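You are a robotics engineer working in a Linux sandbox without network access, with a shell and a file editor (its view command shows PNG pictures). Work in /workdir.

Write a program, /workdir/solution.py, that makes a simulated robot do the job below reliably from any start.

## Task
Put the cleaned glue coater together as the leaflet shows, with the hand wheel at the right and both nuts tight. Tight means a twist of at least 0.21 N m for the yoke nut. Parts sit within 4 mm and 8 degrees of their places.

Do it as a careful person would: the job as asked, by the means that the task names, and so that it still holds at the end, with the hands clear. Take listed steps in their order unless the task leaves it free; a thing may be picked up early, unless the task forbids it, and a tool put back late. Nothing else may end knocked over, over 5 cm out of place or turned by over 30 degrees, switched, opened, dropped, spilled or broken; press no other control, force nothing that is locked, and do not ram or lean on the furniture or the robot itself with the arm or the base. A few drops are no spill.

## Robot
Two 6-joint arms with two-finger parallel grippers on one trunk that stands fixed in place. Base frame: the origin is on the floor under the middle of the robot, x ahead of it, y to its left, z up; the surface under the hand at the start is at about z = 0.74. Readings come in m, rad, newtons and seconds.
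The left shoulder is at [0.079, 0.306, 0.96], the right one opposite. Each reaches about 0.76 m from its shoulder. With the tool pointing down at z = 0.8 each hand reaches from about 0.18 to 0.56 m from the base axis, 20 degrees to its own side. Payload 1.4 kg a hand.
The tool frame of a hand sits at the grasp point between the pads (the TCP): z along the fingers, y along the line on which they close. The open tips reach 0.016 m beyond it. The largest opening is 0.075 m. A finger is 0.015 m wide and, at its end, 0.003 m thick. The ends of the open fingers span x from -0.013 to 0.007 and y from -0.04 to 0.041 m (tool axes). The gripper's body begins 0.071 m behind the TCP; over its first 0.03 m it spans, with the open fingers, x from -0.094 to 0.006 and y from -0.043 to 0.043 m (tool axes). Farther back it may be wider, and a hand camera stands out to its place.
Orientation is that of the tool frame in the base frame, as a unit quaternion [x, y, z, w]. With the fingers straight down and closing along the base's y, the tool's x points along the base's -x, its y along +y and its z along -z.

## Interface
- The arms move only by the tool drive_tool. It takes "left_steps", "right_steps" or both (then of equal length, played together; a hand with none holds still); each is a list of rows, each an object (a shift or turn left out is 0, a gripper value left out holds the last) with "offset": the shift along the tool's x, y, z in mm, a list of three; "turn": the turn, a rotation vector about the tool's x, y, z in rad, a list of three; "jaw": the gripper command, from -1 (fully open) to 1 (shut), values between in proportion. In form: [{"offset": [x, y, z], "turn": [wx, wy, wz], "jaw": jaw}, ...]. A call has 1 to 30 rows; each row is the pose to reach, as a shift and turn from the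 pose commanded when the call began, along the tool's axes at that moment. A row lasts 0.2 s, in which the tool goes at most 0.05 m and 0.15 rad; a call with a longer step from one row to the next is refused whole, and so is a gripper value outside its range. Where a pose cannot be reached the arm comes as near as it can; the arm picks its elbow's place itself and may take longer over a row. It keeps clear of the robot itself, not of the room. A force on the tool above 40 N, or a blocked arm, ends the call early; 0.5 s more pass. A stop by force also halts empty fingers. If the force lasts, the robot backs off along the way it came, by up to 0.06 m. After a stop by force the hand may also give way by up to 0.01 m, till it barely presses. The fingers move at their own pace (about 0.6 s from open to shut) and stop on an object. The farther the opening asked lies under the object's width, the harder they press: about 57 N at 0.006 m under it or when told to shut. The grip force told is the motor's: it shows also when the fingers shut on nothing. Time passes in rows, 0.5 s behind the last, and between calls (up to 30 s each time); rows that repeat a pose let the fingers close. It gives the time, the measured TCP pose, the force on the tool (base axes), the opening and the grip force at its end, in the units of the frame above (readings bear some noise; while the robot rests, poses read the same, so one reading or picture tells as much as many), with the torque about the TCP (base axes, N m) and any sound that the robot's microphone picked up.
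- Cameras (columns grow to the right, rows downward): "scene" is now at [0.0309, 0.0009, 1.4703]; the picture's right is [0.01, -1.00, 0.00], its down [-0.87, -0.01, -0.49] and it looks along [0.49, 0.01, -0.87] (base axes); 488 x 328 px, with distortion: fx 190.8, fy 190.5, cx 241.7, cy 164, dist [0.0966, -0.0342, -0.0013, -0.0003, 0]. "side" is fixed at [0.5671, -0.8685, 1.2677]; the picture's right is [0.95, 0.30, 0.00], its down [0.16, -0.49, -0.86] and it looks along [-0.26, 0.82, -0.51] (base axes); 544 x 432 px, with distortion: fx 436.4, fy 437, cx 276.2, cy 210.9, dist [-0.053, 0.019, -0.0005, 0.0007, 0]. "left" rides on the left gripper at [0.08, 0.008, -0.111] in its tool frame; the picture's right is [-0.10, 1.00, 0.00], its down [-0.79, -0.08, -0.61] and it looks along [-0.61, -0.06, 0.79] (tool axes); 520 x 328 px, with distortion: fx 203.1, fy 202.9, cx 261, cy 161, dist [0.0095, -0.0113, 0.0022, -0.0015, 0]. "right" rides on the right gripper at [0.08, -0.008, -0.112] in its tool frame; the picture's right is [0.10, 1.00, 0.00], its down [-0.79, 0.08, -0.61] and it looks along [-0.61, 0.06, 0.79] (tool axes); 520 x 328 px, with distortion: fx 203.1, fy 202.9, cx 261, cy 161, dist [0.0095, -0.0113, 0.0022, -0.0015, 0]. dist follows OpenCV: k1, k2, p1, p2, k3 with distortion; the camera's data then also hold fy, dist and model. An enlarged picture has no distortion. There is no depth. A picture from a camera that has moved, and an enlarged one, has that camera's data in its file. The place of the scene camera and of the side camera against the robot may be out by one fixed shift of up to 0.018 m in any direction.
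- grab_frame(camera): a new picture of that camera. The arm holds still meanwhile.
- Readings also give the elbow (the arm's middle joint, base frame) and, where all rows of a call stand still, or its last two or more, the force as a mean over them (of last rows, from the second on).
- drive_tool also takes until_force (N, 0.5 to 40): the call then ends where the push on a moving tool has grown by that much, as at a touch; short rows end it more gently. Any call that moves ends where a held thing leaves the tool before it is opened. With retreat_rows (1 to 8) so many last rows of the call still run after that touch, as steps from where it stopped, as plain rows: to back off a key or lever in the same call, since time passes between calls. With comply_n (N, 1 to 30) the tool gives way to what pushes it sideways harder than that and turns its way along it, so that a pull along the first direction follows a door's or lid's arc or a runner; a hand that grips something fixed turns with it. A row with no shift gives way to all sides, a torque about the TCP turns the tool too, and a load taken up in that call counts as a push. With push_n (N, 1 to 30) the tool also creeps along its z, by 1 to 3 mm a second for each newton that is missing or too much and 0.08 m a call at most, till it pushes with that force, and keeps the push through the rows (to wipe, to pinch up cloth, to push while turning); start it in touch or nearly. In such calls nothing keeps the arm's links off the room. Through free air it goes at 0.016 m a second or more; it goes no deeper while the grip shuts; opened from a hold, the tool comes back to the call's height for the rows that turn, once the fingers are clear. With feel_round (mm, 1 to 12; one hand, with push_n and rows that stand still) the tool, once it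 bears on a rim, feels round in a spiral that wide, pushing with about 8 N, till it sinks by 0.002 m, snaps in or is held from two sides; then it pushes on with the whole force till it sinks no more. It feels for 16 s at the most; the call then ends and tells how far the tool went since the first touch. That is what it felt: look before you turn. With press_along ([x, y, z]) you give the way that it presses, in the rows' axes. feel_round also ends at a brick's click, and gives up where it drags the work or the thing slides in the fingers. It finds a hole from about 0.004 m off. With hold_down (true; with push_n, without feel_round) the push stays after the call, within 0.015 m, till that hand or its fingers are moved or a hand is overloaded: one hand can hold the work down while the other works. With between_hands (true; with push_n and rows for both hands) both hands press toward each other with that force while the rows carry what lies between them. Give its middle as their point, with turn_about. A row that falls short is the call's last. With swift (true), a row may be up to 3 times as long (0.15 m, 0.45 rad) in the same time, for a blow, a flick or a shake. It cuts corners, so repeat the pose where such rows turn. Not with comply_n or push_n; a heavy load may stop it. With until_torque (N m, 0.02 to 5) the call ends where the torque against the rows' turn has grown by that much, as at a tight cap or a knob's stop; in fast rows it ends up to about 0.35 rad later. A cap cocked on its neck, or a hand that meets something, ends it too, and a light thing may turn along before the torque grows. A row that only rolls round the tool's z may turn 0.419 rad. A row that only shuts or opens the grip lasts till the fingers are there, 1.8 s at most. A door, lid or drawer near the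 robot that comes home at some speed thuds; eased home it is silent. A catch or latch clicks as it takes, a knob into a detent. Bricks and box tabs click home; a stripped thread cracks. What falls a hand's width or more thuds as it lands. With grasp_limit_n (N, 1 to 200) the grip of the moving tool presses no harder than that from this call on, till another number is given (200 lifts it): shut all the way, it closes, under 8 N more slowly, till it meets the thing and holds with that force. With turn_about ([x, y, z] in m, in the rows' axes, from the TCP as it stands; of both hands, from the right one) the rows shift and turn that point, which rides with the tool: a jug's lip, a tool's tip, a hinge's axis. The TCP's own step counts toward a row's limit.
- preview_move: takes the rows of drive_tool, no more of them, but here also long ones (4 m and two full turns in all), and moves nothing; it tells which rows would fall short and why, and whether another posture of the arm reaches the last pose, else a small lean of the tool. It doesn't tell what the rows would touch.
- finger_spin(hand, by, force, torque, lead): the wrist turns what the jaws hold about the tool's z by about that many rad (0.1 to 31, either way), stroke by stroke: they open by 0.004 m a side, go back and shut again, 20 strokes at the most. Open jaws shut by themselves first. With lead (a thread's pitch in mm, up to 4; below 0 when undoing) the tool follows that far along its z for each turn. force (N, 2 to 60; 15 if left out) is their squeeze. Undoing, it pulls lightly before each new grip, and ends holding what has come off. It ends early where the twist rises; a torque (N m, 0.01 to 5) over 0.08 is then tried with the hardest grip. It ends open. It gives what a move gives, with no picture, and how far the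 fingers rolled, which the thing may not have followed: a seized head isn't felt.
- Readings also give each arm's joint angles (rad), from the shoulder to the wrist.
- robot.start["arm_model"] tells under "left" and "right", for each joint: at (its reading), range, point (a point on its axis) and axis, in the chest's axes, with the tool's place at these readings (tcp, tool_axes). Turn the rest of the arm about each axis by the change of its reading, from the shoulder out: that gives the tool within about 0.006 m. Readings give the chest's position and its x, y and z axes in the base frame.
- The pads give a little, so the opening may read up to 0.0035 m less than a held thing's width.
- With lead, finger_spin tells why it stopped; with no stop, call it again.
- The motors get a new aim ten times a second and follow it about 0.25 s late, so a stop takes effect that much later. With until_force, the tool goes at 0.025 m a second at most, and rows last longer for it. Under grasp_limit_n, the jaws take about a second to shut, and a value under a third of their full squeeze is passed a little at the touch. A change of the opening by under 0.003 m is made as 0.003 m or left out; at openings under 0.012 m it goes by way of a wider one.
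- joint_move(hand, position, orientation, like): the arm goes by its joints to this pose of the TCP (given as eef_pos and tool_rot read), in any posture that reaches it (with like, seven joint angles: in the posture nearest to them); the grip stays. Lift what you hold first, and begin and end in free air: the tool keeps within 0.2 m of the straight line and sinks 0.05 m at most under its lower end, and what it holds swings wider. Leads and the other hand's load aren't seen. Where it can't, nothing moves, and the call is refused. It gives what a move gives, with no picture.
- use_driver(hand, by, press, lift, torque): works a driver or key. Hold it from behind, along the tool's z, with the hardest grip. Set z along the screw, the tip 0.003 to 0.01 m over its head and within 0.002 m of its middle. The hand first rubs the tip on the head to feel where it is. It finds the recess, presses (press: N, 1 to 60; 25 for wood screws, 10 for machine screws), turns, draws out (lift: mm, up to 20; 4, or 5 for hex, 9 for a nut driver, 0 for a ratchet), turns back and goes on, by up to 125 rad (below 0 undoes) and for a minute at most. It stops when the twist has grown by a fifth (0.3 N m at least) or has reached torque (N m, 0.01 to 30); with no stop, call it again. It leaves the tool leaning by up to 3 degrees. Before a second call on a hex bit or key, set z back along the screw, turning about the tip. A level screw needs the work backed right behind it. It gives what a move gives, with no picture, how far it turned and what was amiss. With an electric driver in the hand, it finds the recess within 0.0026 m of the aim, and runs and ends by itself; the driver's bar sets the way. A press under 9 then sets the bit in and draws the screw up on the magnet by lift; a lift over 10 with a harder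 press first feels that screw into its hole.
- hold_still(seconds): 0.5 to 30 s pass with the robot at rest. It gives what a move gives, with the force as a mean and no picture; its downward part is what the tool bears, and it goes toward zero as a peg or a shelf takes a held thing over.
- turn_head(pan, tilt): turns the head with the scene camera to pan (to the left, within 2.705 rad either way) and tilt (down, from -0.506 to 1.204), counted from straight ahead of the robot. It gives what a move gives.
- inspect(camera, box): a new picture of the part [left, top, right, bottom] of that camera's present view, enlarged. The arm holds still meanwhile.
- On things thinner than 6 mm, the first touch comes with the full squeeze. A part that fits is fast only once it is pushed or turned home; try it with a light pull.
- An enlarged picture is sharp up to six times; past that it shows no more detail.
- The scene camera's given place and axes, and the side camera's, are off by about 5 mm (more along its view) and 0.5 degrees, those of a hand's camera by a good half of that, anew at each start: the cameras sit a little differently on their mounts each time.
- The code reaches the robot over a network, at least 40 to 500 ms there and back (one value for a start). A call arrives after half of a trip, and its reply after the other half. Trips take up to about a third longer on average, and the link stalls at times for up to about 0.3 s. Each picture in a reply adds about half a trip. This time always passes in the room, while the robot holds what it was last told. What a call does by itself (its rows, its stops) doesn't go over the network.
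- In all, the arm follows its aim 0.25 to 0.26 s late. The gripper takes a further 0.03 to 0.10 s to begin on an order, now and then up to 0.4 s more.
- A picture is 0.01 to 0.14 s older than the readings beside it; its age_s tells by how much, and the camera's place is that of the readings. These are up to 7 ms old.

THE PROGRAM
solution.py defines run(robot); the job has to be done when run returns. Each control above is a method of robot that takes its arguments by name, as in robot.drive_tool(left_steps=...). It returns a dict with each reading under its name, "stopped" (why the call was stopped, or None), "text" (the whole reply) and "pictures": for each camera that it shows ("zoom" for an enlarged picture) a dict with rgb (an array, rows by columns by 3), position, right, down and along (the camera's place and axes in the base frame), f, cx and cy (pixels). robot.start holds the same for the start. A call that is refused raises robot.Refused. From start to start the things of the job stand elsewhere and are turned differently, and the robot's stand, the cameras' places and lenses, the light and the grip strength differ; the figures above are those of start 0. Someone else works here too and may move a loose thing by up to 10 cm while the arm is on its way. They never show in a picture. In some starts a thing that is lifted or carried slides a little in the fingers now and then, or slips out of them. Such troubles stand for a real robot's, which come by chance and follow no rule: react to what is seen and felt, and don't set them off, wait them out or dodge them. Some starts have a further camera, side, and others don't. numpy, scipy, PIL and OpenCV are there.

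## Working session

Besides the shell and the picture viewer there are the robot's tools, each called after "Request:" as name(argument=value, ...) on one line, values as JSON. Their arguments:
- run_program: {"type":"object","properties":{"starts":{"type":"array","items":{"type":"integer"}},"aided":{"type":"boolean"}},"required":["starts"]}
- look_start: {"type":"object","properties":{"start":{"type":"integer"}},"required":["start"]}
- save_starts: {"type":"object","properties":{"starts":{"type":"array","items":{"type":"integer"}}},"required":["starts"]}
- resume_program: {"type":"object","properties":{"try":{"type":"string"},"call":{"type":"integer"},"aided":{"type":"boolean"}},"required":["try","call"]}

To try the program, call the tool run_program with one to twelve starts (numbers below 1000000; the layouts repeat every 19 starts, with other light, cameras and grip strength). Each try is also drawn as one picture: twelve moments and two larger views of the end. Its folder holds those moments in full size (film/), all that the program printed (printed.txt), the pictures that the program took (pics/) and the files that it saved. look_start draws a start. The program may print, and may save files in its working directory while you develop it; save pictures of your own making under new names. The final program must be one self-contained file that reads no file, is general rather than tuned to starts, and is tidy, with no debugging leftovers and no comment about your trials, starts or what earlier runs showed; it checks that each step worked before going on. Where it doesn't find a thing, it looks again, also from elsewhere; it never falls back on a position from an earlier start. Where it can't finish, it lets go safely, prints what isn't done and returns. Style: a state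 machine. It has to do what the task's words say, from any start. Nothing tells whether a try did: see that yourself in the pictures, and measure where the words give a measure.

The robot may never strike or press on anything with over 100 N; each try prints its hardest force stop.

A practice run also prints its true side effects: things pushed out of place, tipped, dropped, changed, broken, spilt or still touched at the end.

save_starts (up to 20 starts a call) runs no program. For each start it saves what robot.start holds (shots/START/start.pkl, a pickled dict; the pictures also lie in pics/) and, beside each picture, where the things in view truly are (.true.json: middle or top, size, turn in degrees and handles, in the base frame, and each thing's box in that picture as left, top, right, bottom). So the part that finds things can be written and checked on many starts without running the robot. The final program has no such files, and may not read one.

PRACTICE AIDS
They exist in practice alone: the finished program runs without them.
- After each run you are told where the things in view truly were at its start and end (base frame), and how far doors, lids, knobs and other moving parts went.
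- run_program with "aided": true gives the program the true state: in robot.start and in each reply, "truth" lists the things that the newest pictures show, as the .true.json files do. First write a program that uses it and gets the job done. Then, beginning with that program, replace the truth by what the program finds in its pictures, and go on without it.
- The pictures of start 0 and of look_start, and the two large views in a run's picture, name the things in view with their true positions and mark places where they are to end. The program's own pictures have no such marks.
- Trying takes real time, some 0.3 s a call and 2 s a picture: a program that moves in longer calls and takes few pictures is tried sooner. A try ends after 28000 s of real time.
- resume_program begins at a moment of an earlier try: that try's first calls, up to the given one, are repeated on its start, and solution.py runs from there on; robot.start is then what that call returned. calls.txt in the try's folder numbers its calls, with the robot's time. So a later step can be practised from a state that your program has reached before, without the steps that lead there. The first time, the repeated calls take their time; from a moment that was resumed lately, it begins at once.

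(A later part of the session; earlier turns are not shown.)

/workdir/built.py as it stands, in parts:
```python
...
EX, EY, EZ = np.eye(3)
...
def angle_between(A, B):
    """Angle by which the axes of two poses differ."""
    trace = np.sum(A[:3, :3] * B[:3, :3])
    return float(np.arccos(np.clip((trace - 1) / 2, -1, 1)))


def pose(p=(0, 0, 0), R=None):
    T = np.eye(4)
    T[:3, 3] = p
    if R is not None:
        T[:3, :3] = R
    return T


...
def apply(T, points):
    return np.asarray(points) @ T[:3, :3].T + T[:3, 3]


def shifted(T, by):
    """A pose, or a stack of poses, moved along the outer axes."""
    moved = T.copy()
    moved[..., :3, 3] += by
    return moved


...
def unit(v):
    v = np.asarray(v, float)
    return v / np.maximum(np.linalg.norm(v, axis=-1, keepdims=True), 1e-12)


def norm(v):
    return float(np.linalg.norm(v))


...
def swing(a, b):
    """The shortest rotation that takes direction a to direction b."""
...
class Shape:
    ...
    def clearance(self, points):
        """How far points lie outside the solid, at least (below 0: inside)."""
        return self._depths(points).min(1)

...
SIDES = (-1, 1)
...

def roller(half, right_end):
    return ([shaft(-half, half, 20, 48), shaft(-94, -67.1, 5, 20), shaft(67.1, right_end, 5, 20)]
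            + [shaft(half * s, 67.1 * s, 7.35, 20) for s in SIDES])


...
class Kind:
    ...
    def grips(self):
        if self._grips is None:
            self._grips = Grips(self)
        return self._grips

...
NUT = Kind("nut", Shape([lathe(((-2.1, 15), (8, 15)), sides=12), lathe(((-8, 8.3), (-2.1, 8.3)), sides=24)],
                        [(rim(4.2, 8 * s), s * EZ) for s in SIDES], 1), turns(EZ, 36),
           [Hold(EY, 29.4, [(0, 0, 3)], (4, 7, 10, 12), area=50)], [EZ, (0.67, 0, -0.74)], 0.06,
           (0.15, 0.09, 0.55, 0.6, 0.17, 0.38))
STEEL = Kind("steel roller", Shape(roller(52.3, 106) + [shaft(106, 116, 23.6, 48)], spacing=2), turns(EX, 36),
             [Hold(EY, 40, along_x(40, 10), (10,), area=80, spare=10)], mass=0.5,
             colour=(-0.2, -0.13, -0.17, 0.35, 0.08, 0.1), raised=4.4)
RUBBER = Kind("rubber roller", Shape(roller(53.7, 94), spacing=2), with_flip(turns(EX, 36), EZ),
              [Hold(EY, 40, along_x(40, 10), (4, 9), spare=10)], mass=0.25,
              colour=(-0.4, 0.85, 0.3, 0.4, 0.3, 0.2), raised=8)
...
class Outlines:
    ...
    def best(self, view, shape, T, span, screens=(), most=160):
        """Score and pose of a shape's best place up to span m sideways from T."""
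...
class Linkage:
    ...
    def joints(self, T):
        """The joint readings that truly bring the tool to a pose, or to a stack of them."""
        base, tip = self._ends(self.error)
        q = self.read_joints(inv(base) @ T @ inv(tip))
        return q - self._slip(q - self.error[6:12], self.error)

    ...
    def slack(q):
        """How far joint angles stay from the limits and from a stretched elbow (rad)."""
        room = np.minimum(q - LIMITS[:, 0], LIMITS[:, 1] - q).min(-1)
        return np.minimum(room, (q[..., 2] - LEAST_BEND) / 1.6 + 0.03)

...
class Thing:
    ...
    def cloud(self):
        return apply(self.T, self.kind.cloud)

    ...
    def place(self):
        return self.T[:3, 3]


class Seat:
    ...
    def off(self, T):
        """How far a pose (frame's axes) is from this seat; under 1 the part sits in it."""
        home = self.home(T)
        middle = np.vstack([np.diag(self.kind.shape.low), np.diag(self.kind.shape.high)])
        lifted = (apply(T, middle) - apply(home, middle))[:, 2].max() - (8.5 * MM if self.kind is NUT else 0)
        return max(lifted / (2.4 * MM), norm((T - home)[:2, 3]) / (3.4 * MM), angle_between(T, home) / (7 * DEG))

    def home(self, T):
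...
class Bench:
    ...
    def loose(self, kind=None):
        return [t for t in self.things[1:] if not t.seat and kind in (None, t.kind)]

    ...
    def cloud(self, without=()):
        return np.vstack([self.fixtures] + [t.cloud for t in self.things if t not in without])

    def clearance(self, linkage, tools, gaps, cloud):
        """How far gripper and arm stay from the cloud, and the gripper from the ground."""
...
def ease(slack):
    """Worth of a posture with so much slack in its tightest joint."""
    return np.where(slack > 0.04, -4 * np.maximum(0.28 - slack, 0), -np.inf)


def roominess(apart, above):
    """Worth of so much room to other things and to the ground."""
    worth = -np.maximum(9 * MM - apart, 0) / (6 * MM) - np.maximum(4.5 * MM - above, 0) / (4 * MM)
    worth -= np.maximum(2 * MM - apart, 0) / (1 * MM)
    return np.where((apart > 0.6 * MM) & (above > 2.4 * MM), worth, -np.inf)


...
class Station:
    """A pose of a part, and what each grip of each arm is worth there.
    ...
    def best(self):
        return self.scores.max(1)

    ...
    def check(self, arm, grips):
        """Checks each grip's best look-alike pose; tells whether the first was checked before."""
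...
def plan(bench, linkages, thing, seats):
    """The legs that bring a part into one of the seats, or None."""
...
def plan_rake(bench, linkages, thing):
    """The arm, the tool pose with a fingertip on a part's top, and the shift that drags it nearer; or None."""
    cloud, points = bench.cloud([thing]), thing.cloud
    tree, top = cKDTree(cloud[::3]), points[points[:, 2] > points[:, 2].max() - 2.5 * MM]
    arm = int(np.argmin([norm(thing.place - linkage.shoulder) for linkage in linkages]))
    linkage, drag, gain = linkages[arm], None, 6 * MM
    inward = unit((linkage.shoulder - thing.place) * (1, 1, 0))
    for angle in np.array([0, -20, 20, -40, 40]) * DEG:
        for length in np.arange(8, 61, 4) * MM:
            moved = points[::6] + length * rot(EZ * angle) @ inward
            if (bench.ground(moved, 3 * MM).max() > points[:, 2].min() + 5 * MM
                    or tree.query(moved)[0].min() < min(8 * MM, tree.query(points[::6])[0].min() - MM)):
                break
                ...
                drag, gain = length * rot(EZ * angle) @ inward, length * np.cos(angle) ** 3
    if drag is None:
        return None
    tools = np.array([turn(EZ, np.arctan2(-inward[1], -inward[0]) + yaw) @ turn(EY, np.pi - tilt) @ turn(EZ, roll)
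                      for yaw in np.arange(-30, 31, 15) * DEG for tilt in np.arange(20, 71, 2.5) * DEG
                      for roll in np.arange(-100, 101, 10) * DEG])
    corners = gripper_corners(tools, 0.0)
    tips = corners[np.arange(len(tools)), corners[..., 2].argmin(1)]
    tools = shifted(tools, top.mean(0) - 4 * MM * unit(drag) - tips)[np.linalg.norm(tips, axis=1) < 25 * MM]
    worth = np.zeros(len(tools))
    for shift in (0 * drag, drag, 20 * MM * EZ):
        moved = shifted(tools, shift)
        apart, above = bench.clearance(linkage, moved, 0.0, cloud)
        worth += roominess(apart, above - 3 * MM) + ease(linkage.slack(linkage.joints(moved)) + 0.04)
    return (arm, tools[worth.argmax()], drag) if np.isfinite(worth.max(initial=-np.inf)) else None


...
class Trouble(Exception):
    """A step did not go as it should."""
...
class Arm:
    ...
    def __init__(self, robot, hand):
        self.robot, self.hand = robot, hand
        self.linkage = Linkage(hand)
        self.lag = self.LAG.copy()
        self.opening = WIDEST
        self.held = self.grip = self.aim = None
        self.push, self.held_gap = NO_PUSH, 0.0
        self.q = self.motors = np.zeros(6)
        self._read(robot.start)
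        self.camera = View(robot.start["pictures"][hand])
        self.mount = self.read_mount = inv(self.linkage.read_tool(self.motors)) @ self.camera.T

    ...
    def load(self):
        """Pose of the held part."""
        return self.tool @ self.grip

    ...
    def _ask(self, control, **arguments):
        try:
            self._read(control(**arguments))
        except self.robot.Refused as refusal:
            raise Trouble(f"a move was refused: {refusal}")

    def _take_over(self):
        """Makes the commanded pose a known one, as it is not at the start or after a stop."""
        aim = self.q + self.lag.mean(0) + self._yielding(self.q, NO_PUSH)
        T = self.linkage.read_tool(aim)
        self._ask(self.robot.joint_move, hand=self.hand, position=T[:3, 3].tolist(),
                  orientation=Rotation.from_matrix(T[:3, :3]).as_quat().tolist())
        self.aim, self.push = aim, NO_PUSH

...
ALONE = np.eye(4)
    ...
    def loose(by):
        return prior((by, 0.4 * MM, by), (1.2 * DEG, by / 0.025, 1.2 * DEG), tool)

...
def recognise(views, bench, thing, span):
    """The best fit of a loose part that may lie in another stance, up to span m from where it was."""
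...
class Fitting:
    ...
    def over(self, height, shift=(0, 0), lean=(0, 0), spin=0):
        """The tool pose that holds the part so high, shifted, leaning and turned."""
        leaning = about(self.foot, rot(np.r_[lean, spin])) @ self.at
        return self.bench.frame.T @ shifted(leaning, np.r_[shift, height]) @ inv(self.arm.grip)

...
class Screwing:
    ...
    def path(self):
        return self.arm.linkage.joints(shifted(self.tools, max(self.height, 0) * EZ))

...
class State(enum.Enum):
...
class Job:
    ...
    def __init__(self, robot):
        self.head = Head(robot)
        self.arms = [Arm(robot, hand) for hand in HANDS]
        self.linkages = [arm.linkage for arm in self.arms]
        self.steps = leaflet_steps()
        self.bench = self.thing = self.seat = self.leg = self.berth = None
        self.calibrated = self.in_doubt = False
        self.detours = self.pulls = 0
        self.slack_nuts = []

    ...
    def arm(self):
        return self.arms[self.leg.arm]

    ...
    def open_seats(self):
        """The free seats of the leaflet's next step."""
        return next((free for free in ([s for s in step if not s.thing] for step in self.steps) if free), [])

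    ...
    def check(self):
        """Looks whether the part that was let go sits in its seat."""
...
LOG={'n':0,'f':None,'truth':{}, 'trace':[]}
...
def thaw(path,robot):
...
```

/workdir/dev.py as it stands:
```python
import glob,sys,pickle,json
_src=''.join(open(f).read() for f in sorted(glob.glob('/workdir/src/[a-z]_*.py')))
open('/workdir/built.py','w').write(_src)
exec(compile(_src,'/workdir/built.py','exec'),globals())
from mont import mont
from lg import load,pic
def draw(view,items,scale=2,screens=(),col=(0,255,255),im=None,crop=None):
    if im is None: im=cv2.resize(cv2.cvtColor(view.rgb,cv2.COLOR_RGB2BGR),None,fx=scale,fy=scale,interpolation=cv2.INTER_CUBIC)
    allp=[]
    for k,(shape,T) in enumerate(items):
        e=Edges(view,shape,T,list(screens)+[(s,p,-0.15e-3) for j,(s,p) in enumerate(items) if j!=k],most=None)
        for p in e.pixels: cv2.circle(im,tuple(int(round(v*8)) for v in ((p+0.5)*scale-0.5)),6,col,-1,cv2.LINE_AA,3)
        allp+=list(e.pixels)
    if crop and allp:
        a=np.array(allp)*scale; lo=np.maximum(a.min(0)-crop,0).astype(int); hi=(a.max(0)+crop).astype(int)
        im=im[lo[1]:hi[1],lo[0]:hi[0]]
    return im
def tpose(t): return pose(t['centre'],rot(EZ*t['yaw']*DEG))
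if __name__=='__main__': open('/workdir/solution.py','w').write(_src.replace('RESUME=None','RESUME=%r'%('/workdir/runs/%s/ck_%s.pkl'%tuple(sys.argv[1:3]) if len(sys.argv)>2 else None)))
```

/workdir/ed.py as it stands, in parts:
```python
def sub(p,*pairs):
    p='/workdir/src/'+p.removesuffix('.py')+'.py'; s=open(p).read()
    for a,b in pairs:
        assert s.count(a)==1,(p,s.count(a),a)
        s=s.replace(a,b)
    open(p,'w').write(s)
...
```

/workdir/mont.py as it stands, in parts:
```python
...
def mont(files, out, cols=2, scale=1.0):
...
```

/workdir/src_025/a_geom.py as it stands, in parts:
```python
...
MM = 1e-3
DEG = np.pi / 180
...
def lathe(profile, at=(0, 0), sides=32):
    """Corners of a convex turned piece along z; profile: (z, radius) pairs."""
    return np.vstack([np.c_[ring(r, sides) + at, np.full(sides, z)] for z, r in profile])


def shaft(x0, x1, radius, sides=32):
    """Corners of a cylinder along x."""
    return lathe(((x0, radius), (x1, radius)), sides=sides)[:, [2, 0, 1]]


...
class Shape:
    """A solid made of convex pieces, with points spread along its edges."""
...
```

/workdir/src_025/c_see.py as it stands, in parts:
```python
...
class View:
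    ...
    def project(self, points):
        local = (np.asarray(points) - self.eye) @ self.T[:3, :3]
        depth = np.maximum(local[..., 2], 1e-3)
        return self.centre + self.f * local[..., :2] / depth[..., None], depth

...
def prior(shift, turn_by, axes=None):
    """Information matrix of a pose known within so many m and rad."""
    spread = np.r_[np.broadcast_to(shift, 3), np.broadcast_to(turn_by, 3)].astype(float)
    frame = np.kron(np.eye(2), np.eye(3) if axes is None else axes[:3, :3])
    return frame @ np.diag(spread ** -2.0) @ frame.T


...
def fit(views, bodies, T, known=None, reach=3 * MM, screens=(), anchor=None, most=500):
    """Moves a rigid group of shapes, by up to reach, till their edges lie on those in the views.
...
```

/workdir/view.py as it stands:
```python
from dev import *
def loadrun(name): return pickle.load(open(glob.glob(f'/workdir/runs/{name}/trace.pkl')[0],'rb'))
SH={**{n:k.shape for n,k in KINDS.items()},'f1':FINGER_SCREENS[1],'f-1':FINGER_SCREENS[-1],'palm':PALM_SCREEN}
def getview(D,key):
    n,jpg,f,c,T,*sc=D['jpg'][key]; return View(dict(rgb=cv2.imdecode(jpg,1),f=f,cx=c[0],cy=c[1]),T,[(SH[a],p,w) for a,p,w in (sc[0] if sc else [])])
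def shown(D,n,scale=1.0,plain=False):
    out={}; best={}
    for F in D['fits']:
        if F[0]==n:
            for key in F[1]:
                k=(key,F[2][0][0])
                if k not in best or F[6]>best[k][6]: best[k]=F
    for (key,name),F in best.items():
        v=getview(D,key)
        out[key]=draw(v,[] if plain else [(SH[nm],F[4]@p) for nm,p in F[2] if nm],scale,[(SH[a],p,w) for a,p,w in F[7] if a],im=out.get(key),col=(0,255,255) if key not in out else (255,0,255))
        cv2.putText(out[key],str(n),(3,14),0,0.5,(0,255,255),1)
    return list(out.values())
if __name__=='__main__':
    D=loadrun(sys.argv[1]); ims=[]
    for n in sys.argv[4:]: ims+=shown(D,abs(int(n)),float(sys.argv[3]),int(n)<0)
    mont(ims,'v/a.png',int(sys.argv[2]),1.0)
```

View /workdir/v/a.png

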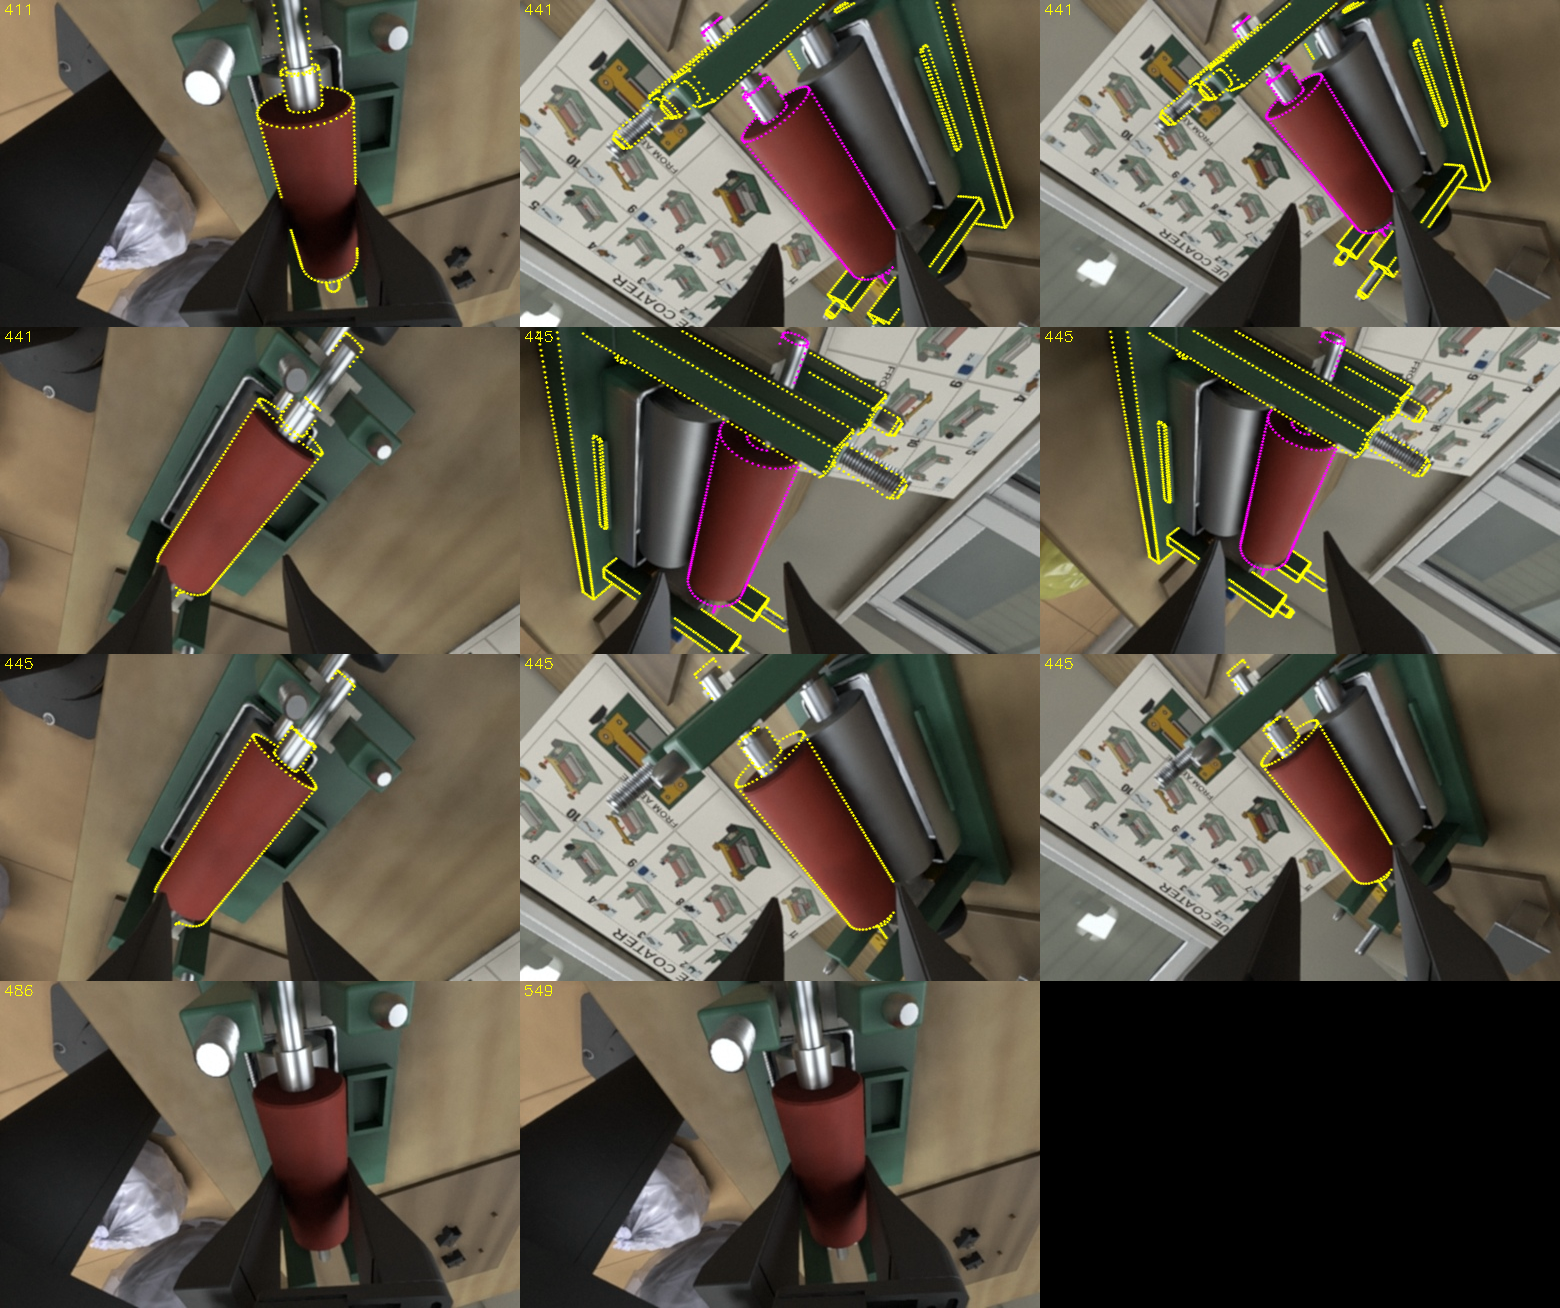

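```bash
cd /workdir && cat > /tmp/z.py <<'E'
import sys; sys.path.insert(0,'/workdir')
from view import *
ims=[]
for run in ('030_start3','030_start18','030_start26','030_start31'):
    D=loadrun(run); Fs=[F for F in D['fits'] if F[2][0][0]=='rubber roller' and len(F[1])>=2]
    F=max(Fs,key=lambda F:F[5])
    for key in F[1][:2]:
        v=getview(D,key); im=draw(v,[(RUBBER.shape,F[4])],3,[(SH[a],p,w) for a,p,w in F[7] if a])
        ends=[apply(F[4],np.array([s*0.062,0,0])) for s in (-1,1)]; e=min(ends,key=lambda p:norm(p-v.eye))
        c=(v.project(e[None])[0][0]*3).astype(int); im=cv2.copyMakeBorder(im,300,300,300,300,0)
        ims.append(im[c[1]+300-220:c[1]+300+220,c[0]+300-220:c[0]+300+220])
mont(ims,'/workdir/v/a.png',4,1.0)
E
OMP_NUM_THREADS=1 python3 /tmp/z.py; cat fit_parts.py | head -60; sed -n 1,140p src/c_see.py
```

```text
from shapes_p import *
import shapes_p
L=load(5)
R=[0]
_S=Shape
def S(p,l=(),spacing=1.5): return _S(p,l,spacing,rounding=R[0])
shapes_p.Shape=S
LO=dict(fi=6.6,yh=11.55,r=5.4,d=5.4)
jobs={'lower bearing':(lower,LO,['fi','yh','r','d']),
'middle bearing':(middle,{**LO,'r2':5.4,'d2':5.4},['fi','yh','r','d']),
'upper bearing':(upper,{**LO,'h':16,'pr':3.5,'pr2':2.55,'tp':2,'pt':12.5},['fi','yh','h','pr','pr2','tp']),
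'yoke':(yoke,dict(xi=64.7,w=14.2,r=4.4,r2=4.4,hx=78,hy=22),['xi','w','r','r2','hx','hy']),
'feed table':(table,dict(t=3.4,a=19.8,b=11.8,y=0),['t','a','b']),
'yoke nut':(nut,dict(r=4.24,h=10,hub=8),['r','h','hub']),
'spring sleeve':(sleeve,SLEEVE0,['r','h'])}
for name,(b,P,free) in jobs.items():
    R[0]=0; sh=b(P); V=[];Ts=[]
    if name=='feed table':
        vs=[]
        for s in (9,13):
            LL=pickle.load(open(f'runs/007_start{s}/log.pkl','rb'))
            vs+=[(i,View(pic(LL,i)),e[3]) for i,e in enumerate(LL) if e[0]=='inspect' and isinstance(e[3],dict)]
    else: vs=views_of(L,name)
    for i,v,t in vs:
        if t['tilt'] or v.f/norm(v.eye-t['centre'])<1900*(0.5 if name=='yoke' else 1): continue
        f=locate(v,sh,tpose(t),0.035,None,(-4,0,4))
        if f.share>0.6: V.append(v);Ts.append(f.T)
    sc={}
    for r in (0,0.4,0.8,1.3):
        R[0]=r; sh=b(P); sc[r]=round(float(np.mean([fit([v],[(sh,np.eye(4))],T,prior(0.05,0.5),reach=0.6e-3,most=1200).share for v,T in zip(V,Ts)])),3)
    print(name,len(V),sc); R[0]=max(sc,key=sc.get)
    adjust(b,P,V,Ts,free,iters=3)


# ---------------------------------------------------------------- pictures

class View:
    """A picture without distortion, the pose of its camera, and what stands before that."""

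    def __init__(self, picture, camera=None, screens=()):
        self.rgb, self.screens = picture["rgb"], list(screens)
        self.f = float(picture["f"])
        self.centre = np.array([picture["cx"], picture["cy"]], float)
        self.size = np.array(self.rgb.shape[1::-1])
        self.T = camera_pose(picture) if camera is None else camera
        self._tones, self._outlines = {}, {}

    @property
    def eye(self):
        return self.T[:3, 3]

    def carry(self, motion):
        self.T = motion @ self.T
        self.screens = [(shape, motion @ T, swell) for shape, T, swell in self.screens]

    def project(self, points):
        local = (np.asarray(points) - self.eye) @ self.T[:3, :3]
        depth = np.maximum(local[..., 2], 1e-3)
        return self.centre + self.f * local[..., :2] / depth[..., None], depth

    def ray(self, pixel):
        flat = (np.asarray(pixel, float) - self.centre) / self.f
        return unit(np.concatenate([flat, np.ones_like(flat[..., :1])], -1) @ self.T[:3, :3].T)

    def on_level(self, pixel, z):
        """Where the rays of pixels meet a level plane."""
        ray = self.ray(pixel)
        return self.eye + ray * ((z - self.eye[2]) / np.minimum(ray[..., 2:], -1e-3))

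    def within(self, pixels, margin=2):
        return np.all((pixels > margin) & (pixels < self.size - 1 - margin), axis=-1)

    def tones(self, blur=0.8):
        """Brightness and two colour differences, nearly free of the light's strength."""
        if blur not in self._tones:
            soft = cv2.GaussianBlur(self.rgb.astype(np.float32), (0, 0), blur)
            r, g, b = np.moveaxis(np.log(soft + 22), 2, 0)
            self._tones[blur] = np.dstack([(r + g + b) / 3, 1.6 * (r - g), 1.2 * ((r + g) / 2 - b)])
        return self._tones[blur]

    def outlines(self, shrink):
        if shrink not in self._outlines:
            self._outlines[shrink] = Outlines(self, shrink)
        return self._outlines[shrink]


def camera_pose(picture):
    u, _, v = np.linalg.svd(np.c_[picture["right"], picture["down"], picture["along"]])
    return pose(picture["position"], u @ v)


class Edges:
    """The edges of a placed shape as a view should show them."""

    def __init__(self, view, shape, T, screens=(), most=500):
        back = inv(T)
        index, points, weight, outline = shape.seen_from(apply(back, view.eye), most)
        points = apply(T, points)
        pixels, depth = view.project(points)
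        keep = view.within(pixels) & (depth > 0.045)
        for other, place, swell in [*screens, *view.screens]:
            back = inv(place)
            keep[keep] = ~other.hides(apply(back, points[keep]), apply(back, view.eye), swell)
        self.index, self.outline = index[keep], outline[keep]
        self.points, self.pixels, self.depth = points[keep], pixels[keep], depth[keep]
        ahead = self.points + 1e-4 * shape.tangents[self.index] @ T[:3, :3].T
        along = (view.project(ahead)[0] - self.pixels) / 1e-4
        self.weight = weight[keep] * np.linalg.norm(along, axis=1)
        self.along = unit(along)
        self.across = self.along[:, ::-1] * (1, -1)
        aslant = np.einsum("ij,ij->i", self.across, (self.pixels - view.centre) / view.f)
        self.rate = np.c_[self.across, -aslant] @ view.T[:3, :3].T * (view.f / self.depth)[:, None]
        self.scale = np.linalg.norm(self.rate, axis=1)

    def __len__(self):
        return len(self.index)

    def search(self, view, reach):
        """For each point the three clearest edges within reach (px) across it: offset (px) and firmness."""
        reach = np.broadcast_to(reach, len(self))[:, None]
        stride = np.maximum(reach / 12, 1)
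        count = int(np.ceil((reach / stride).max(initial=1))) + 2
        steps = np.arange(-count, count + 1) * stride
        grid = (self.pixels[:, None, None] + steps[..., None, None] * self.across[:, None, None]
                + np.array([-1.5, 0, 1.5])[:, None] * (stride * self.along)[:, None, None])
        grid = grid.reshape(len(self), -1, 2).astype(np.float32)
        tones = view.tones(0.8 if np.median(stride) < 1.5 else 1.6)
        strip = cv2.remap(tones, grid[..., 0], grid[..., 1], cv2.INTER_LINEAR,
                          borderMode=cv2.BORDER_REPLICATE).reshape(len(self), -1, 3, 3)
        mean = strip.mean(2)
        rise = np.linalg.norm(mean[:, 2:] - mean[:, :-2], axis=2)
        slant = np.linalg.norm(strip[:, 1:-1, 2] - strip[:, 1:-1, 0], axis=2) / 1.5
        before, here, after = rise[:, :-2], rise[:, 1:-1], rise[:, 2:]
        peak = (here >= before) & (here > after) & (np.abs(steps[:, 2:-2]) <= reach + 0.5)
        shift = 0.5 * (after - before) / np.maximum(2 * here - before - after, 1e-6)
        offsets = steps[:, 2:-2] + np.clip(shift, -0.5, 0.5) * stride
        clear = np.maximum(here - 1.5 * slant[:, 1:-1], 0)
        firm = peak * clear ** 2 / (clear ** 2 + 0.05 ** 2)
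        best = np.argsort(-firm * here ** 0.3 * np.exp(-0.7 * (offsets / reach) ** 2), axis=1)[:, :3]
        return np.take_along_axis(offsets, best, 1), np.take_along_axis(firm, best, 1)

    def slopes(self, origin):
        """How the offsets change with a shift and a turn about origin."""
        return np.c_[self.rate, np.cross(self.points - origin, self.rate)]


class Fit:
    """A fitted pose, how sure it is, and how well the pictures bear it out."""

    def __init__(self, T, information, found, expected):
        self.T, self.information = T, information
        self.found, self.expected = found, expected
        self.share = found / max(expected, 1e-9)
        self.score = found - 0.45 * expected


def prior(shift, turn_by, axes=None):
    """Information matrix of a pose known within so many m and rad."""
    spread = np.r_[np.broadcast_to(shift, 3), np.broadcast_to(turn_by, 3)].astype(float)
    frame = np.kron(np.eye(2), np.eye(3) if axes is None else axes[:3, :3])
    return frame @ np.diag(spread ** -2.0) @ frame.T


SCATTER = np.vstack([np.zeros(6), np.random.default_rng(0).normal(size=(79, 6)) * np.linspace(0.5, 1.4, 79)[:, None]])


def agree(slopes, offsets, weights, noise, known, pull, steps):
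    """From each of the steps, climbs to where most found edges agree; gives the best step and its information."""
    products = (slopes[:, :, None] * slopes[:, None]).reshape(len(slopes), 36)
    for soft in (2.6, 2.0, 1.6, 1.3, 1.1, 1.0):
        miss = (offsets - (steps @ slopes.T)[..., None]) / (soft * noise)[:, None]
        shares = weights / (1 + miss * miss) ** 2
```

View /workdir/v/a.png

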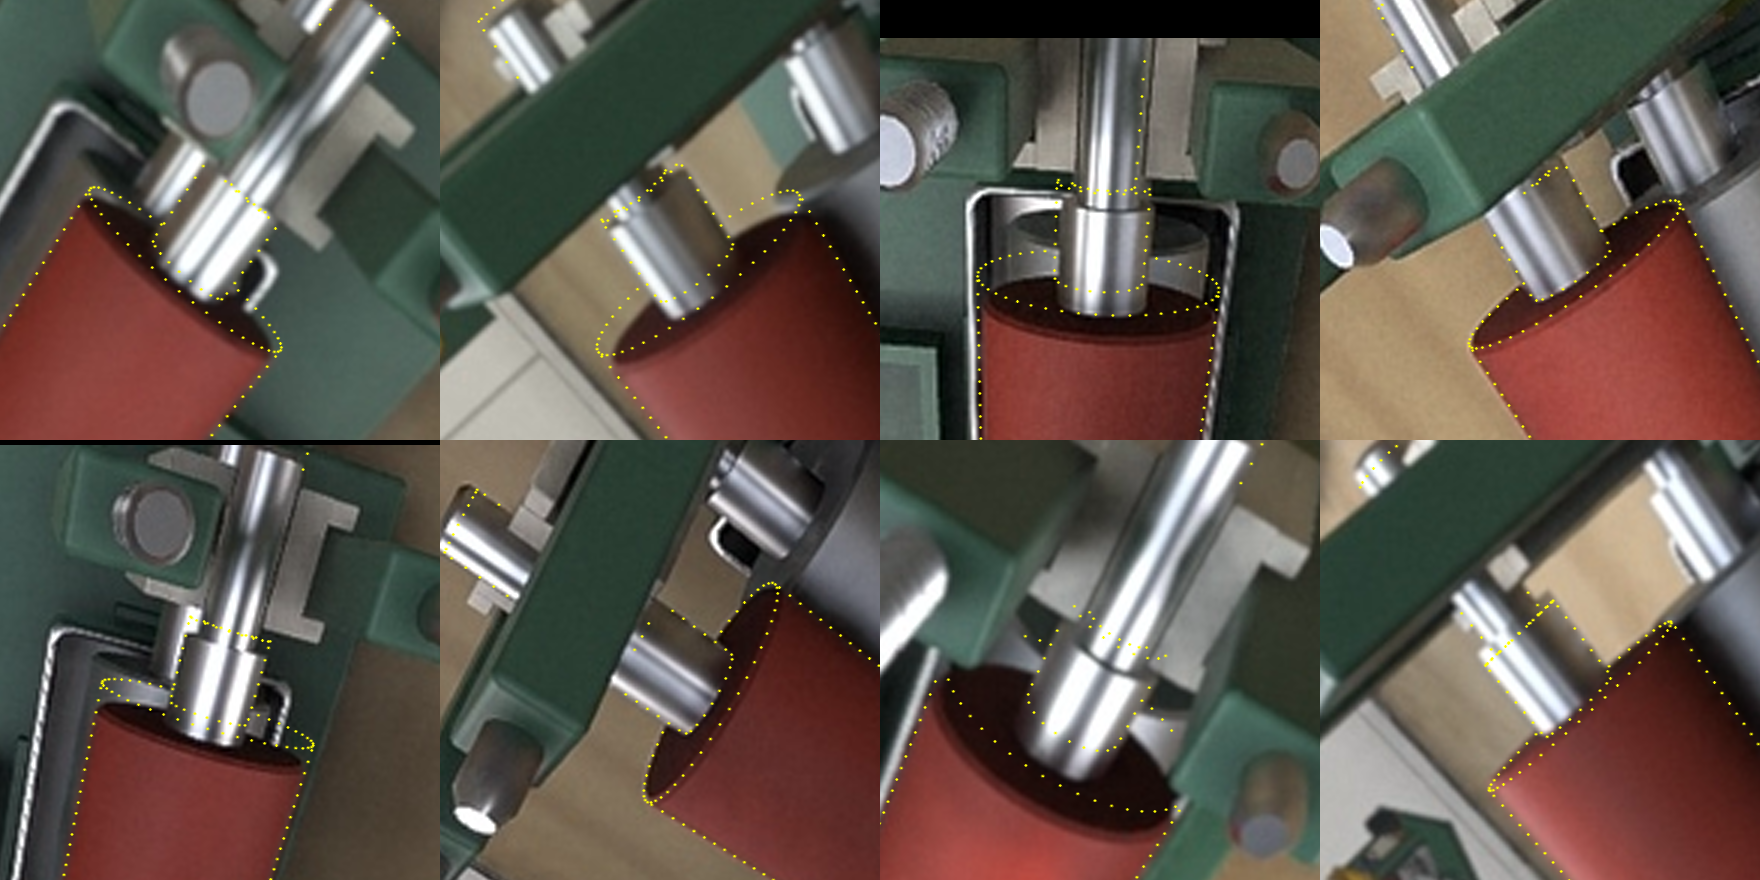

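```bash
cd /workdir && sed -n 140,180p src/c_see.py; grep -n -A8 "^def shaft\|^def lathe" src/a_geom.py; cat > rollfit.py <<'E'
from view import *
name=sys.argv[1]; data=[]
for p in sorted(glob.glob('runs/030*/trace.pkl')):
    D=pickle.load(open(p,'rb')); Fs=[F for F in D['fits'] if F[2][0][0]==name and len(F[1])>=2]
    if not data: print([t for x in D['trace'] if 'truth' in x[2] for t in x[2]['truth'] if t['name']==name][-1])
    F=max(Fs,key=lambda F:F[6]); data.append(([getview(D,k) for k in F[1][:2]],F[4],[(SH[a],p,w) for a,p,w in F[7] if a]))
def mk(P):
    h,c,R=P['half'],P['ch'],P['R']
    body=lathe(((-h,R-c),(-h+c,R),(h-c,R),(h,R-c)) if c>0.05 else ((-h,R),(h,R)),sides=48)[:,[2,0,1]]
    pcs=[body,shaft(-P['end'],-P['col'],P['rs'],20),shaft(P['col'],P.get('w0',P['end']),P['rs'],20)]+[shaft(h*s,P['col']*s,P['rc'],20) for s in SIDES]
    if 'w0' in P: pcs.append(shaft(P['w0'],P['w1'],P['rw'],48))
    return Shape(pcs,spacing=2)
P=dict(half=52,ch=0,R=20,end=92,col=65.5,rs=5,rc=7.35) if name.startswith('rub') else dict(half=52.3,ch=0,R=20,end=94,col=67.1,rs=5,rc=7.35,w0=106,w1=116,rw=23.6)
Ts=[d[1] for d in data]
def score(P,keep=False,reach=2*MM):
    s=mk(P); fs=[fit(v,[(s,ALONE)],T,prior(3*MM,2*DEG),reach,sc,most=900) for (v,_,sc),T in zip(data,Ts)]
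    if keep: Ts[:]=[f.T for f in fs]
    return np.mean([f.share for f in fs])
print(score(P,True,6*MM),score(P,True))
for it in range(2):
    for k,st in dict(half=.5,col=.7,end=1,ch=.5,rc=.3,R=.2,rs=.2,w0=1,w1=1,rw=.4).items():
        if k in P:
            c={round(P[k]+d*st/(1+it),2):0 for d in (-2,-1,0,1,2) if P[k]+d*st/(1+it)>=0}
            for v in c: c[v]=round(float(score({**P,k:v})),3)
            P[k]=max(c,key=c.get); print(k,c,flush=True); score(P,True)
print(P)
E
(OMP_NUM_THREADS=1 python3 rollfit.py "rubber roller" > /tmp/r1 2>&1 & OMP_NUM_THREADS=1 python3 rollfit.py "steel roller" > /tmp/r2 2>&1; wait); cat /tmp/r1 /tmp/r2
```

```text
        shares = weights / (1 + miss * miss) ** 2
        nearest = shares.argmax(2)[..., None]
        support = np.take_along_axis(shares, nearest, 2)[..., 0]
        merit = support.sum(1) - 0.25 * np.einsum("ki,ij,kj->k", steps - pull, known, steps - pull)
        trust = support / noise ** 2
        information = (trust @ products).reshape(-1, 6, 6) + known
        aims = (trust * np.take_along_axis(offsets[None], nearest, 2)[..., 0]) @ slopes + known @ pull
        steps = np.linalg.solve(information, aims[..., None])[..., 0]
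        if soft < 2.1:
            order = np.argsort(-merit)[:len(steps) // 2 + 1]
            steps, information = steps[order], information[order]
    return steps[0], information[0]


def fit(views, bodies, T, known=None, reach=3 * MM, screens=(), anchor=None, most=500):
    """Moves a rigid group of shapes, by up to reach, till their edges lie on those in the views.

    bodies are (shape, pose in the group) pairs; screens are (shape, pose, swell)
    of things that may hide them; known is the information about anchor.
    """
    anchor = T if anchor is None else anchor
    known = prior(0.02, 0.3) if known is None else known
    finest = 2.5 * min(norm(v.eye - T[:3, 3]) / v.f for v in views)
    reaches = [reach * 0.45 ** k for k in range(5) if reach * 0.45 ** k > finest] + [0, 0]
    for turn_number, reach in enumerate(reaches):
        rows, found, expected = [], 0.0, 0.0
        for view, (k, (shape, place)) in itertools.product(views, enumerate(bodies)):
            others = [(s, T @ p, -0.15 * MM) for j, (s, p) in enumerate(bodies) if j != k]
            edges = Edges(view, shape, T @ place, list(screens) + others, most)
            if not len(edges):
                continue
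            near = np.maximum(0.12 / edges.depth, 1)
            wide = np.maximum(reach * edges.scale, 2.5 * near)
            offsets, firm = edges.search(view, wide)
            weight = edges.weight * np.where(edges.outline, 1.0, 0.6) / near ** 2
            found += weight @ (firm * np.exp(-0.5 * (offsets / near[:, None] / 1.2) ** 2)).max(1)
            expected += weight.sum()
            rows.append(np.c_[edges.slopes(T[:3, 3]), offsets, firm * weight[:, None] / 12,
                              np.maximum(wide / 9, 0.85 * near), edges.scale])
        if not rows:
            return Fit(T, known, 0.0, 0.0)
142:def lathe(profile, at=(0, 0), sides=32):
143-    """Corners of a convex turned piece along z; profile: (z, radius) pairs."""
144-    return np.vstack([np.c_[ring(r, sides) + at, np.full(sides, z)] for z, r in profile])
145-
146-
147:def shaft(x0, x1, radius, sides=32):
148-    """Corners of a cylinder along x."""
149-    return lathe(((x0, radius), (x1, radius)), sides=sides)[:, [2, 0, 1]]
150-
151-
152-def slab(levels):
153-    """Corners of a piece with oblong sections; levels: (z, x0, x1, y0, y1)."""
154-    return np.array([(x, y, z) for z, *ends in levels for x in ends[:2] for y in ends[2:]], float)
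155-
{'name': 'rubber roller', 'centre': [0.419, 0.009, 0.825], 'size': [0.188, 0.04, 0.04], 'yaw': 81.0, 'tilt': 50, 'foot_top_z': [0.797, 0.854]}
0.6352085640086419 0.6362546740803543
half {51.0: 0.641, 51.5: 0.662, 52.0: 0.637, 52.5: 0.618, 53.0: 0.605}
col {64.1: 0.642, 64.8: 0.649, 65.5: 0.66, 66.2: 0.671, 66.9: 0.675}
end {90.0: 0.674, 91.0: 0.674, 92.0: 0.675, 93.0: 0.686, 94.0: 0.683}
ch {0.0: 0.686, 0.5: 0.67, 1.0: 0.659}
rc {6.75: 0.664, 7.05: 0.675, 7.35: 0.685, 7.65: 0.681, 7.95: 0.662}
R {19.6: 0.646, 19.8: 0.681, 20.0: 0.686, 20.2: 0.663, 20.4: 0.633}
rs {4.6: 0.68, 4.8: 0.684, 5.0: 0.686, 5.2: 0.682, 5.4: 0.675}
half {51.0: 0.663, 51.25: 0.679, 51.5: 0.686, 51.75: 0.677, 52.0: 0.66}
col {66.2: 0.682, 66.55: 0.685, 66.9: 0.686, 67.25: 0.682, 67.6: 0.678}
end {92.0: 0.674, 92.5: 0.68, 93.0: 0.685, 93.5: 0.685, 94.0: 0.683}
ch {0.0: 0.686, 0.25: 0.672, 0.5: 0.671}
rc {7.05: 0.674, 7.2: 0.682, 7.35: 0.686, 7.5: 0.686, 7.65: 0.681}
R {19.8: 0.68, 19.9: 0.688, 20.0: 0.685, 20.1: 0.675, 20.2: 0.662}
rs {4.8: 0.686, 4.9: 0.687, 5.0: 0.689, 5.1: 0.688, 5.2: 0.686}
{'half': 51.5, 'ch': 0.0, 'R': 19.9, 'end': 93.0, 'col': 66.9, 'rs': 5.0, 'rc': 7.35}
{'name': 'steel roller', 'centre': [0.417, -0.001, 0.784], 'size': [0.21, 0.048, 0.048], 'yaw': -99.0, 'tilt': 14, 'foot_top_z': [0.755, 0.813]}
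0.640327155229733 0.6414988154803255
half {51.3: 0.651, 51.8: 0.654, 52.3: 0.641, 52.8: 0.622, 53.3: 0.603}
col {65.7: 0.653, 66.4: 0.663, 67.1: 0.655, 67.8: 0.648, 68.5: 0.643}
end {92.0: 0.659, 93.0: 0.664, 94.0: 0.662, 95.0: 0.661, 96.0: 0.661}
ch {0.0: 0.665, 0.5: 0.664, 1.0: 0.649}
rc {6.75: 0.65, 7.05: 0.658, 7.35: 0.664, 7.65: 0.665, 7.95: 0.653}
R {19.6: 0.596, 19.8: 0.635, 20.0: 0.664, 20.2: 0.669, 20.4: 0.65}
rs {4.6: 0.671, 4.8: 0.672, 5.0: 0.669, 5.2: 0.664, 5.4: 0.655}
w0 {104.0: 0.653, 105.0: 0.659, 106.0: 0.672, 107.0: 0.66, 108.0: 0.647}
w1 {114.0: 0.663, 115.0: 0.674, 116.0: 0.67, 117.0: 0.658, 118.0: 0.656}
rw {22.8: 0.663, 23.2: 0.67, 23.6: 0.674, 24.0: 0.674, 24.4: 0.669}
half {51.3: 0.671, 51.55: 0.679, 51.8: 0.674, 52.05: 0.662, 52.3: 0.648}
col {65.7: 0.672, 66.05: 0.675, 66.4: 0.679, 66.75: 0.677, 67.1: 0.673}
end {92.0: 0.677, 92.5: 0.677, 93.0: 0.679, 93.5: 0.68, 94.0: 0.678}
ch {0.0: 0.679, 0.25: 0.679, 0.5: 0.673}
rc {7.35: 0.68, 7.5: 0.682, 7.65: 0.679, 7.8: 0.675, 7.95: 0.669}
R {20.0: 0.675, 20.1: 0.681, 20.2: 0.683, 20.3: 0.677, 20.4: 0.663}
rs {4.6: 0.679, 4.7: 0.682, 4.8: 0.683, 4.9: 0.68, 5.0: 0.677}
w0 {105.0: 0.674, 105.5: 0.682, 106.0: 0.683, 106.5: 0.672, 107.0: 0.663}
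w1 {114.0: 0.673, 114.5: 0.674, 115.0: 0.682, 115.5: 0.685, 116.0: 0.678}
rw {23.2: 0.683, 23.4: 0.685, 23.6: 0.685, 23.8: 0.683, 24.0: 0.681}
{'half': 51.55, 'ch': 0.0, 'R': 20.2, 'end': 93.5, 'col': 66.4, 'rs': 4.8, 'rc': 7.5, 'w0': 106.0, 'w1': 115.5, 'rw': 23.4}
```

```bash
cd /workdir && cat ed.py && cat > /tmp/e6.py <<'E'
import sys; sys.path.insert(0,'/workdir')
from ed import *
sub('b_parts',
('''def roller(half, right_end):
    return ([shaft(-half, half, 20, 48), shaft(-94, -67.1, 5, 20), shaft(67.1, right_end, 5, 20)]
            + [shaft(half * s, 67.1 * s, 7.35, 20) for s in SIDES])''',
'''def roller(right_end):
    return ([shaft(-51.5, 51.5, 20, 48), shaft(-93.5, -66.7, 5, 20), shaft(66.7, right_end, 5, 20)]
            + [shaft(51.5 * s, 66.7 * s, 7.45, 20) for s in SIDES])'''),
('roller(52.3, 106) + [shaft(106, 116, 23.6, 48)]','roller(106) + [shaft(106, 115.6, 23.5, 48)]'),
('roller(53.7, 94)','roller(93.5)'),
('[EZ, (0.67, 0, -0.74)], 0.06','[EZ, (0.966, 0.259, 0), (0.67, 0, -0.74)], 0.06'))
sub('f_arm',
('''        self.held = self.grip = self.aim = None
''','''        self.held = self.grip = self.aim = self.other = None
'''),
('''            raise Trouble(f"a move was refused: {refusal}")
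''','''            raise Trouble(f"a move was refused: {refusal}")
        if self.stopped:
            self.other.aim = None
'''),
('as it is not at the start or after a stop."""','as it is not at the start or after a stop of either arm."""'))
sub('j_job',
('''        self.linkages = [arm''','''        self.arms[0].other, self.arms[1].other = self.arms[::-1]
        self.linkages = [arm'''))
sub('d_reach',
('''        lifted = (apply(T, middle) - apply(home, middle))[:, 2].max() - (8.5 * MM if self.kind is NUT else 0)
        return max(lifted / (2.4 * MM), norm((T - home)[:2, 3]) / (3.4 * MM), angle_between(T, home) / (7 * DEG))''',
'''        lifted = (apply(T, middle) - apply(home, middle))[:, 2].max() - (8.5 * MM if self.kind is NUT else 0)
        leeway = 1.4 * MM if self.kind in (STEEL, RUBBER) else MM
        return max(lifted / (2.4 * leeway), norm((T - home)[:2, 3]) / (3.4 * leeway), angle_between(T, home) / (7 * DEG))'''))
sub('e_plan',
('''    tools = shifted(tools, top.mean(0) - 4 * MM * unit(drag) - tips)[np.linalg.norm(tips, axis=1) < 25 * MM]
    worth = np.zeros(len(tools))
    for shift in (0 * drag, drag, 20 * MM * EZ):
        moved = shifted(tools, shift)
        apart, above = bench.clearance(linkage, moved, 0.0, cloud)
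        worth += roominess(apart, above - 3 * MM) + ease(linkage.slack(linkage.joints(moved)) + 0.04)
    return (arm, tools[worth.argmax()], drag) if np.isfinite(worth.max(initial=-np.inf)) else None
''','''    tools = shifted(tools, top.mean(0) - tips)[np.linalg.norm(tips, axis=1) < 25 * MM]
    for share in (0.85, 0.6, 0.3, 0, -0.4):
        touches = shifted(tools, share * ((top - top.mean(0)) @ unit(drag)).min() * unit(drag))
        worth = np.zeros(len(tools))
        for shift in (0 * drag, drag, 20 * MM * EZ):
            moved = shifted(touches, shift)
            apart, above = bench.clearance(linkage, moved, 0.0, cloud)
            worth += roominess(apart, above - 3 * MM) + ease(linkage.slack(linkage.joints(moved)) + 0.04)
        if np.isfinite(worth).any():
            return arm, touches[worth.argmax()], drag
    return None
'''),
('''    """The arm, the tool pose with a fingertip on a part's top, and the shift that drags it nearer; or None."""''',
'''    """The arm, the tool pose with a fingertip on a part's top, and the shift that drags it nearer; or None.

    The farther behind its middle the tip rests, the less the part tends to tip over.
    """'''))
E
python3 /tmp/e6.py && cat > /tmp/t1.py <<'E'
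import sys; sys.path.insert(0,'/workdir')
from view import *
import resource
LOG['f']=sys.stdout
for run,ck,n in (('030_start1',867,871),('030_start3',948,952),('030_start3',1030,1034),('030_start9',795,799),('030_start6',1749,1754)):
    job,st,_=thaw(f'runs/{run}/ck_{ck}.pkl',None); D=loadrun(run)
    keys=[F[1] for F in D['fits'] if F[0]==n and len(F[1])==2][0]
    th=job.thing if st is State.INSPECT else job.bench.loose(NUT)[0]
    f=recognise([getview(D,k) for k in keys],job.bench,th,30*MM); th.T=f.T; print(f.T[:3,3],f.T[:3,2])
    t0=time.time(); legs,w=plan(job.bench,job.linkages,th,job.open_seats()); print(legs and len(legs),w,time.time()-t0, norm(th.place[:2]-job.linkages[0].shoulder[:2]))
    if not legs:
        r=plan_rake(job.bench,job.linkages,th); print('rake',r and (r[2]/MM))
print(resource.getrusage(0).ru_maxrss/1024)
E
OMP_NUM_THREADS=1 python3 /tmp/t1.py
```

```text
def sub(p,*pairs):
    p='/workdir/src/'+p.removesuffix('.py')+'.py'; s=open(p).read()
    for a,b in pairs:
        assert s.count(a)==1,(p,s.count(a),a)
        s=s.replace(a,b)
    open(p,'w').write(s)
def between(p,a,b,new):
    p='/workdir/src/'+p.removesuffix('.py')+'.py'; s=open(p).read(); i=s.index(a); j=s.index(b,i) if b else len(s)
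    open(p,'w').write(s[:i]+new+s[j:])
0 recognise nut 0.57 542.55 [ 10.5  -2.5  10.1  11.6 -90.6  -3. ]
[ 0.765 -0.192  0.76 ] [-0.995 -0.094 -0.032]
1 -4.423320511728525 2.3653087615966797 0.7134008038538016
0 recognise nut 0.57 547.93 [  9.7   4.5   2.2   3.8 -89.4  -2.1]
[ 0.736 -0.214  0.755] [-1.    -0.017  0.004]
1 -4.030647615343332 0.13514995574951172 0.6815383998245025
0 recognise nut 0.68 728.12 [-14.8  -3.5   4.5  16.9 -88.5  -0.8]
[ 0.719 -0.307  0.755] [-0.984 -0.178 -0.006]
1 -2.8148906253278256 0.10181522369384766 0.6586964734678177
0 recognise nut 0.45 418.93 [ 16.1  -5.5   8.2  16.6 -88.6   0.3]
[ 0.743 -0.363  0.757] [-0.983 -0.183 -0.006]
1 -3.309824458695948 0.06978082656860352 0.6859874669797771
0 recognise nut 0.56 687.81 [ -6.5  -1.5   3.4 -53.6  36.  -61.8]
[ 0.675 -0.198  0.755] [0.591 0.807 0.002]
None -inf 2.8113133907318115 0.6234322789181637
rake None
301.85546875
```

```bash
cd /workdir && cat > /tmp/t2.py <<'E'
import sys; sys.path.insert(0,'/workdir')
from view import *
job,st,_=thaw(f'runs/030_start6/ck_1749.pkl',None); b=job.bench; L=job.linkages
th=b.loose(NUT)[0]; th.T=pose((0.678,-0.2,0.7545),swing(EZ,unit((0.591,0.807,0))))
print(len(NUT.grips.G),len(NUT.stances), [T[:2,3] for T in b.mats])
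fx=b.fixtures; d=np.linalg.norm(fx-th.place,axis=1); print(fx[d.argmin()],d.min())
s=Station(b,L,NUT,th.T,b.cloud([th])); print(np.isfinite(s.scores).sum((1,2)), s.scores.max())
for _ in range(300):
    g=np.argsort(-s.best()[0])[:60]
    if s.check(0,g): break
print(_,np.isfinite(s.scores).sum((1,2)), s.scores.max(), s.checked.sum())
w=fx[(fx[:,2]<0.745)&(np.abs(fx[:,1]+0.2)<0.12)]; print(w[::3,:2])
E
OMP_NUM_THREADS=1 python3 /tmp/t2.py; python3 view.py 030_start6 1 0.6 -1749
```

```text
288 74 [array([ 0.486, -0.287]), array([0.5  , 0.282])]
[ 0.721 -0.199  0.756] 0.04269019853004415
[4 0] -1.250119
1 [0 0] -inf 4
[[ 0.843 -0.224]
 [ 0.719 -0.083]
 [ 0.719 -0.096]
 [ 0.72  -0.109]
 [ 0.72  -0.122]
 [ 0.719 -0.13 ]
 [ 0.719 -0.147]
 [ 0.72  -0.16 ]
 [ 0.72  -0.173]
 [ 0.72  -0.186]
 [ 0.721 -0.199]]
```

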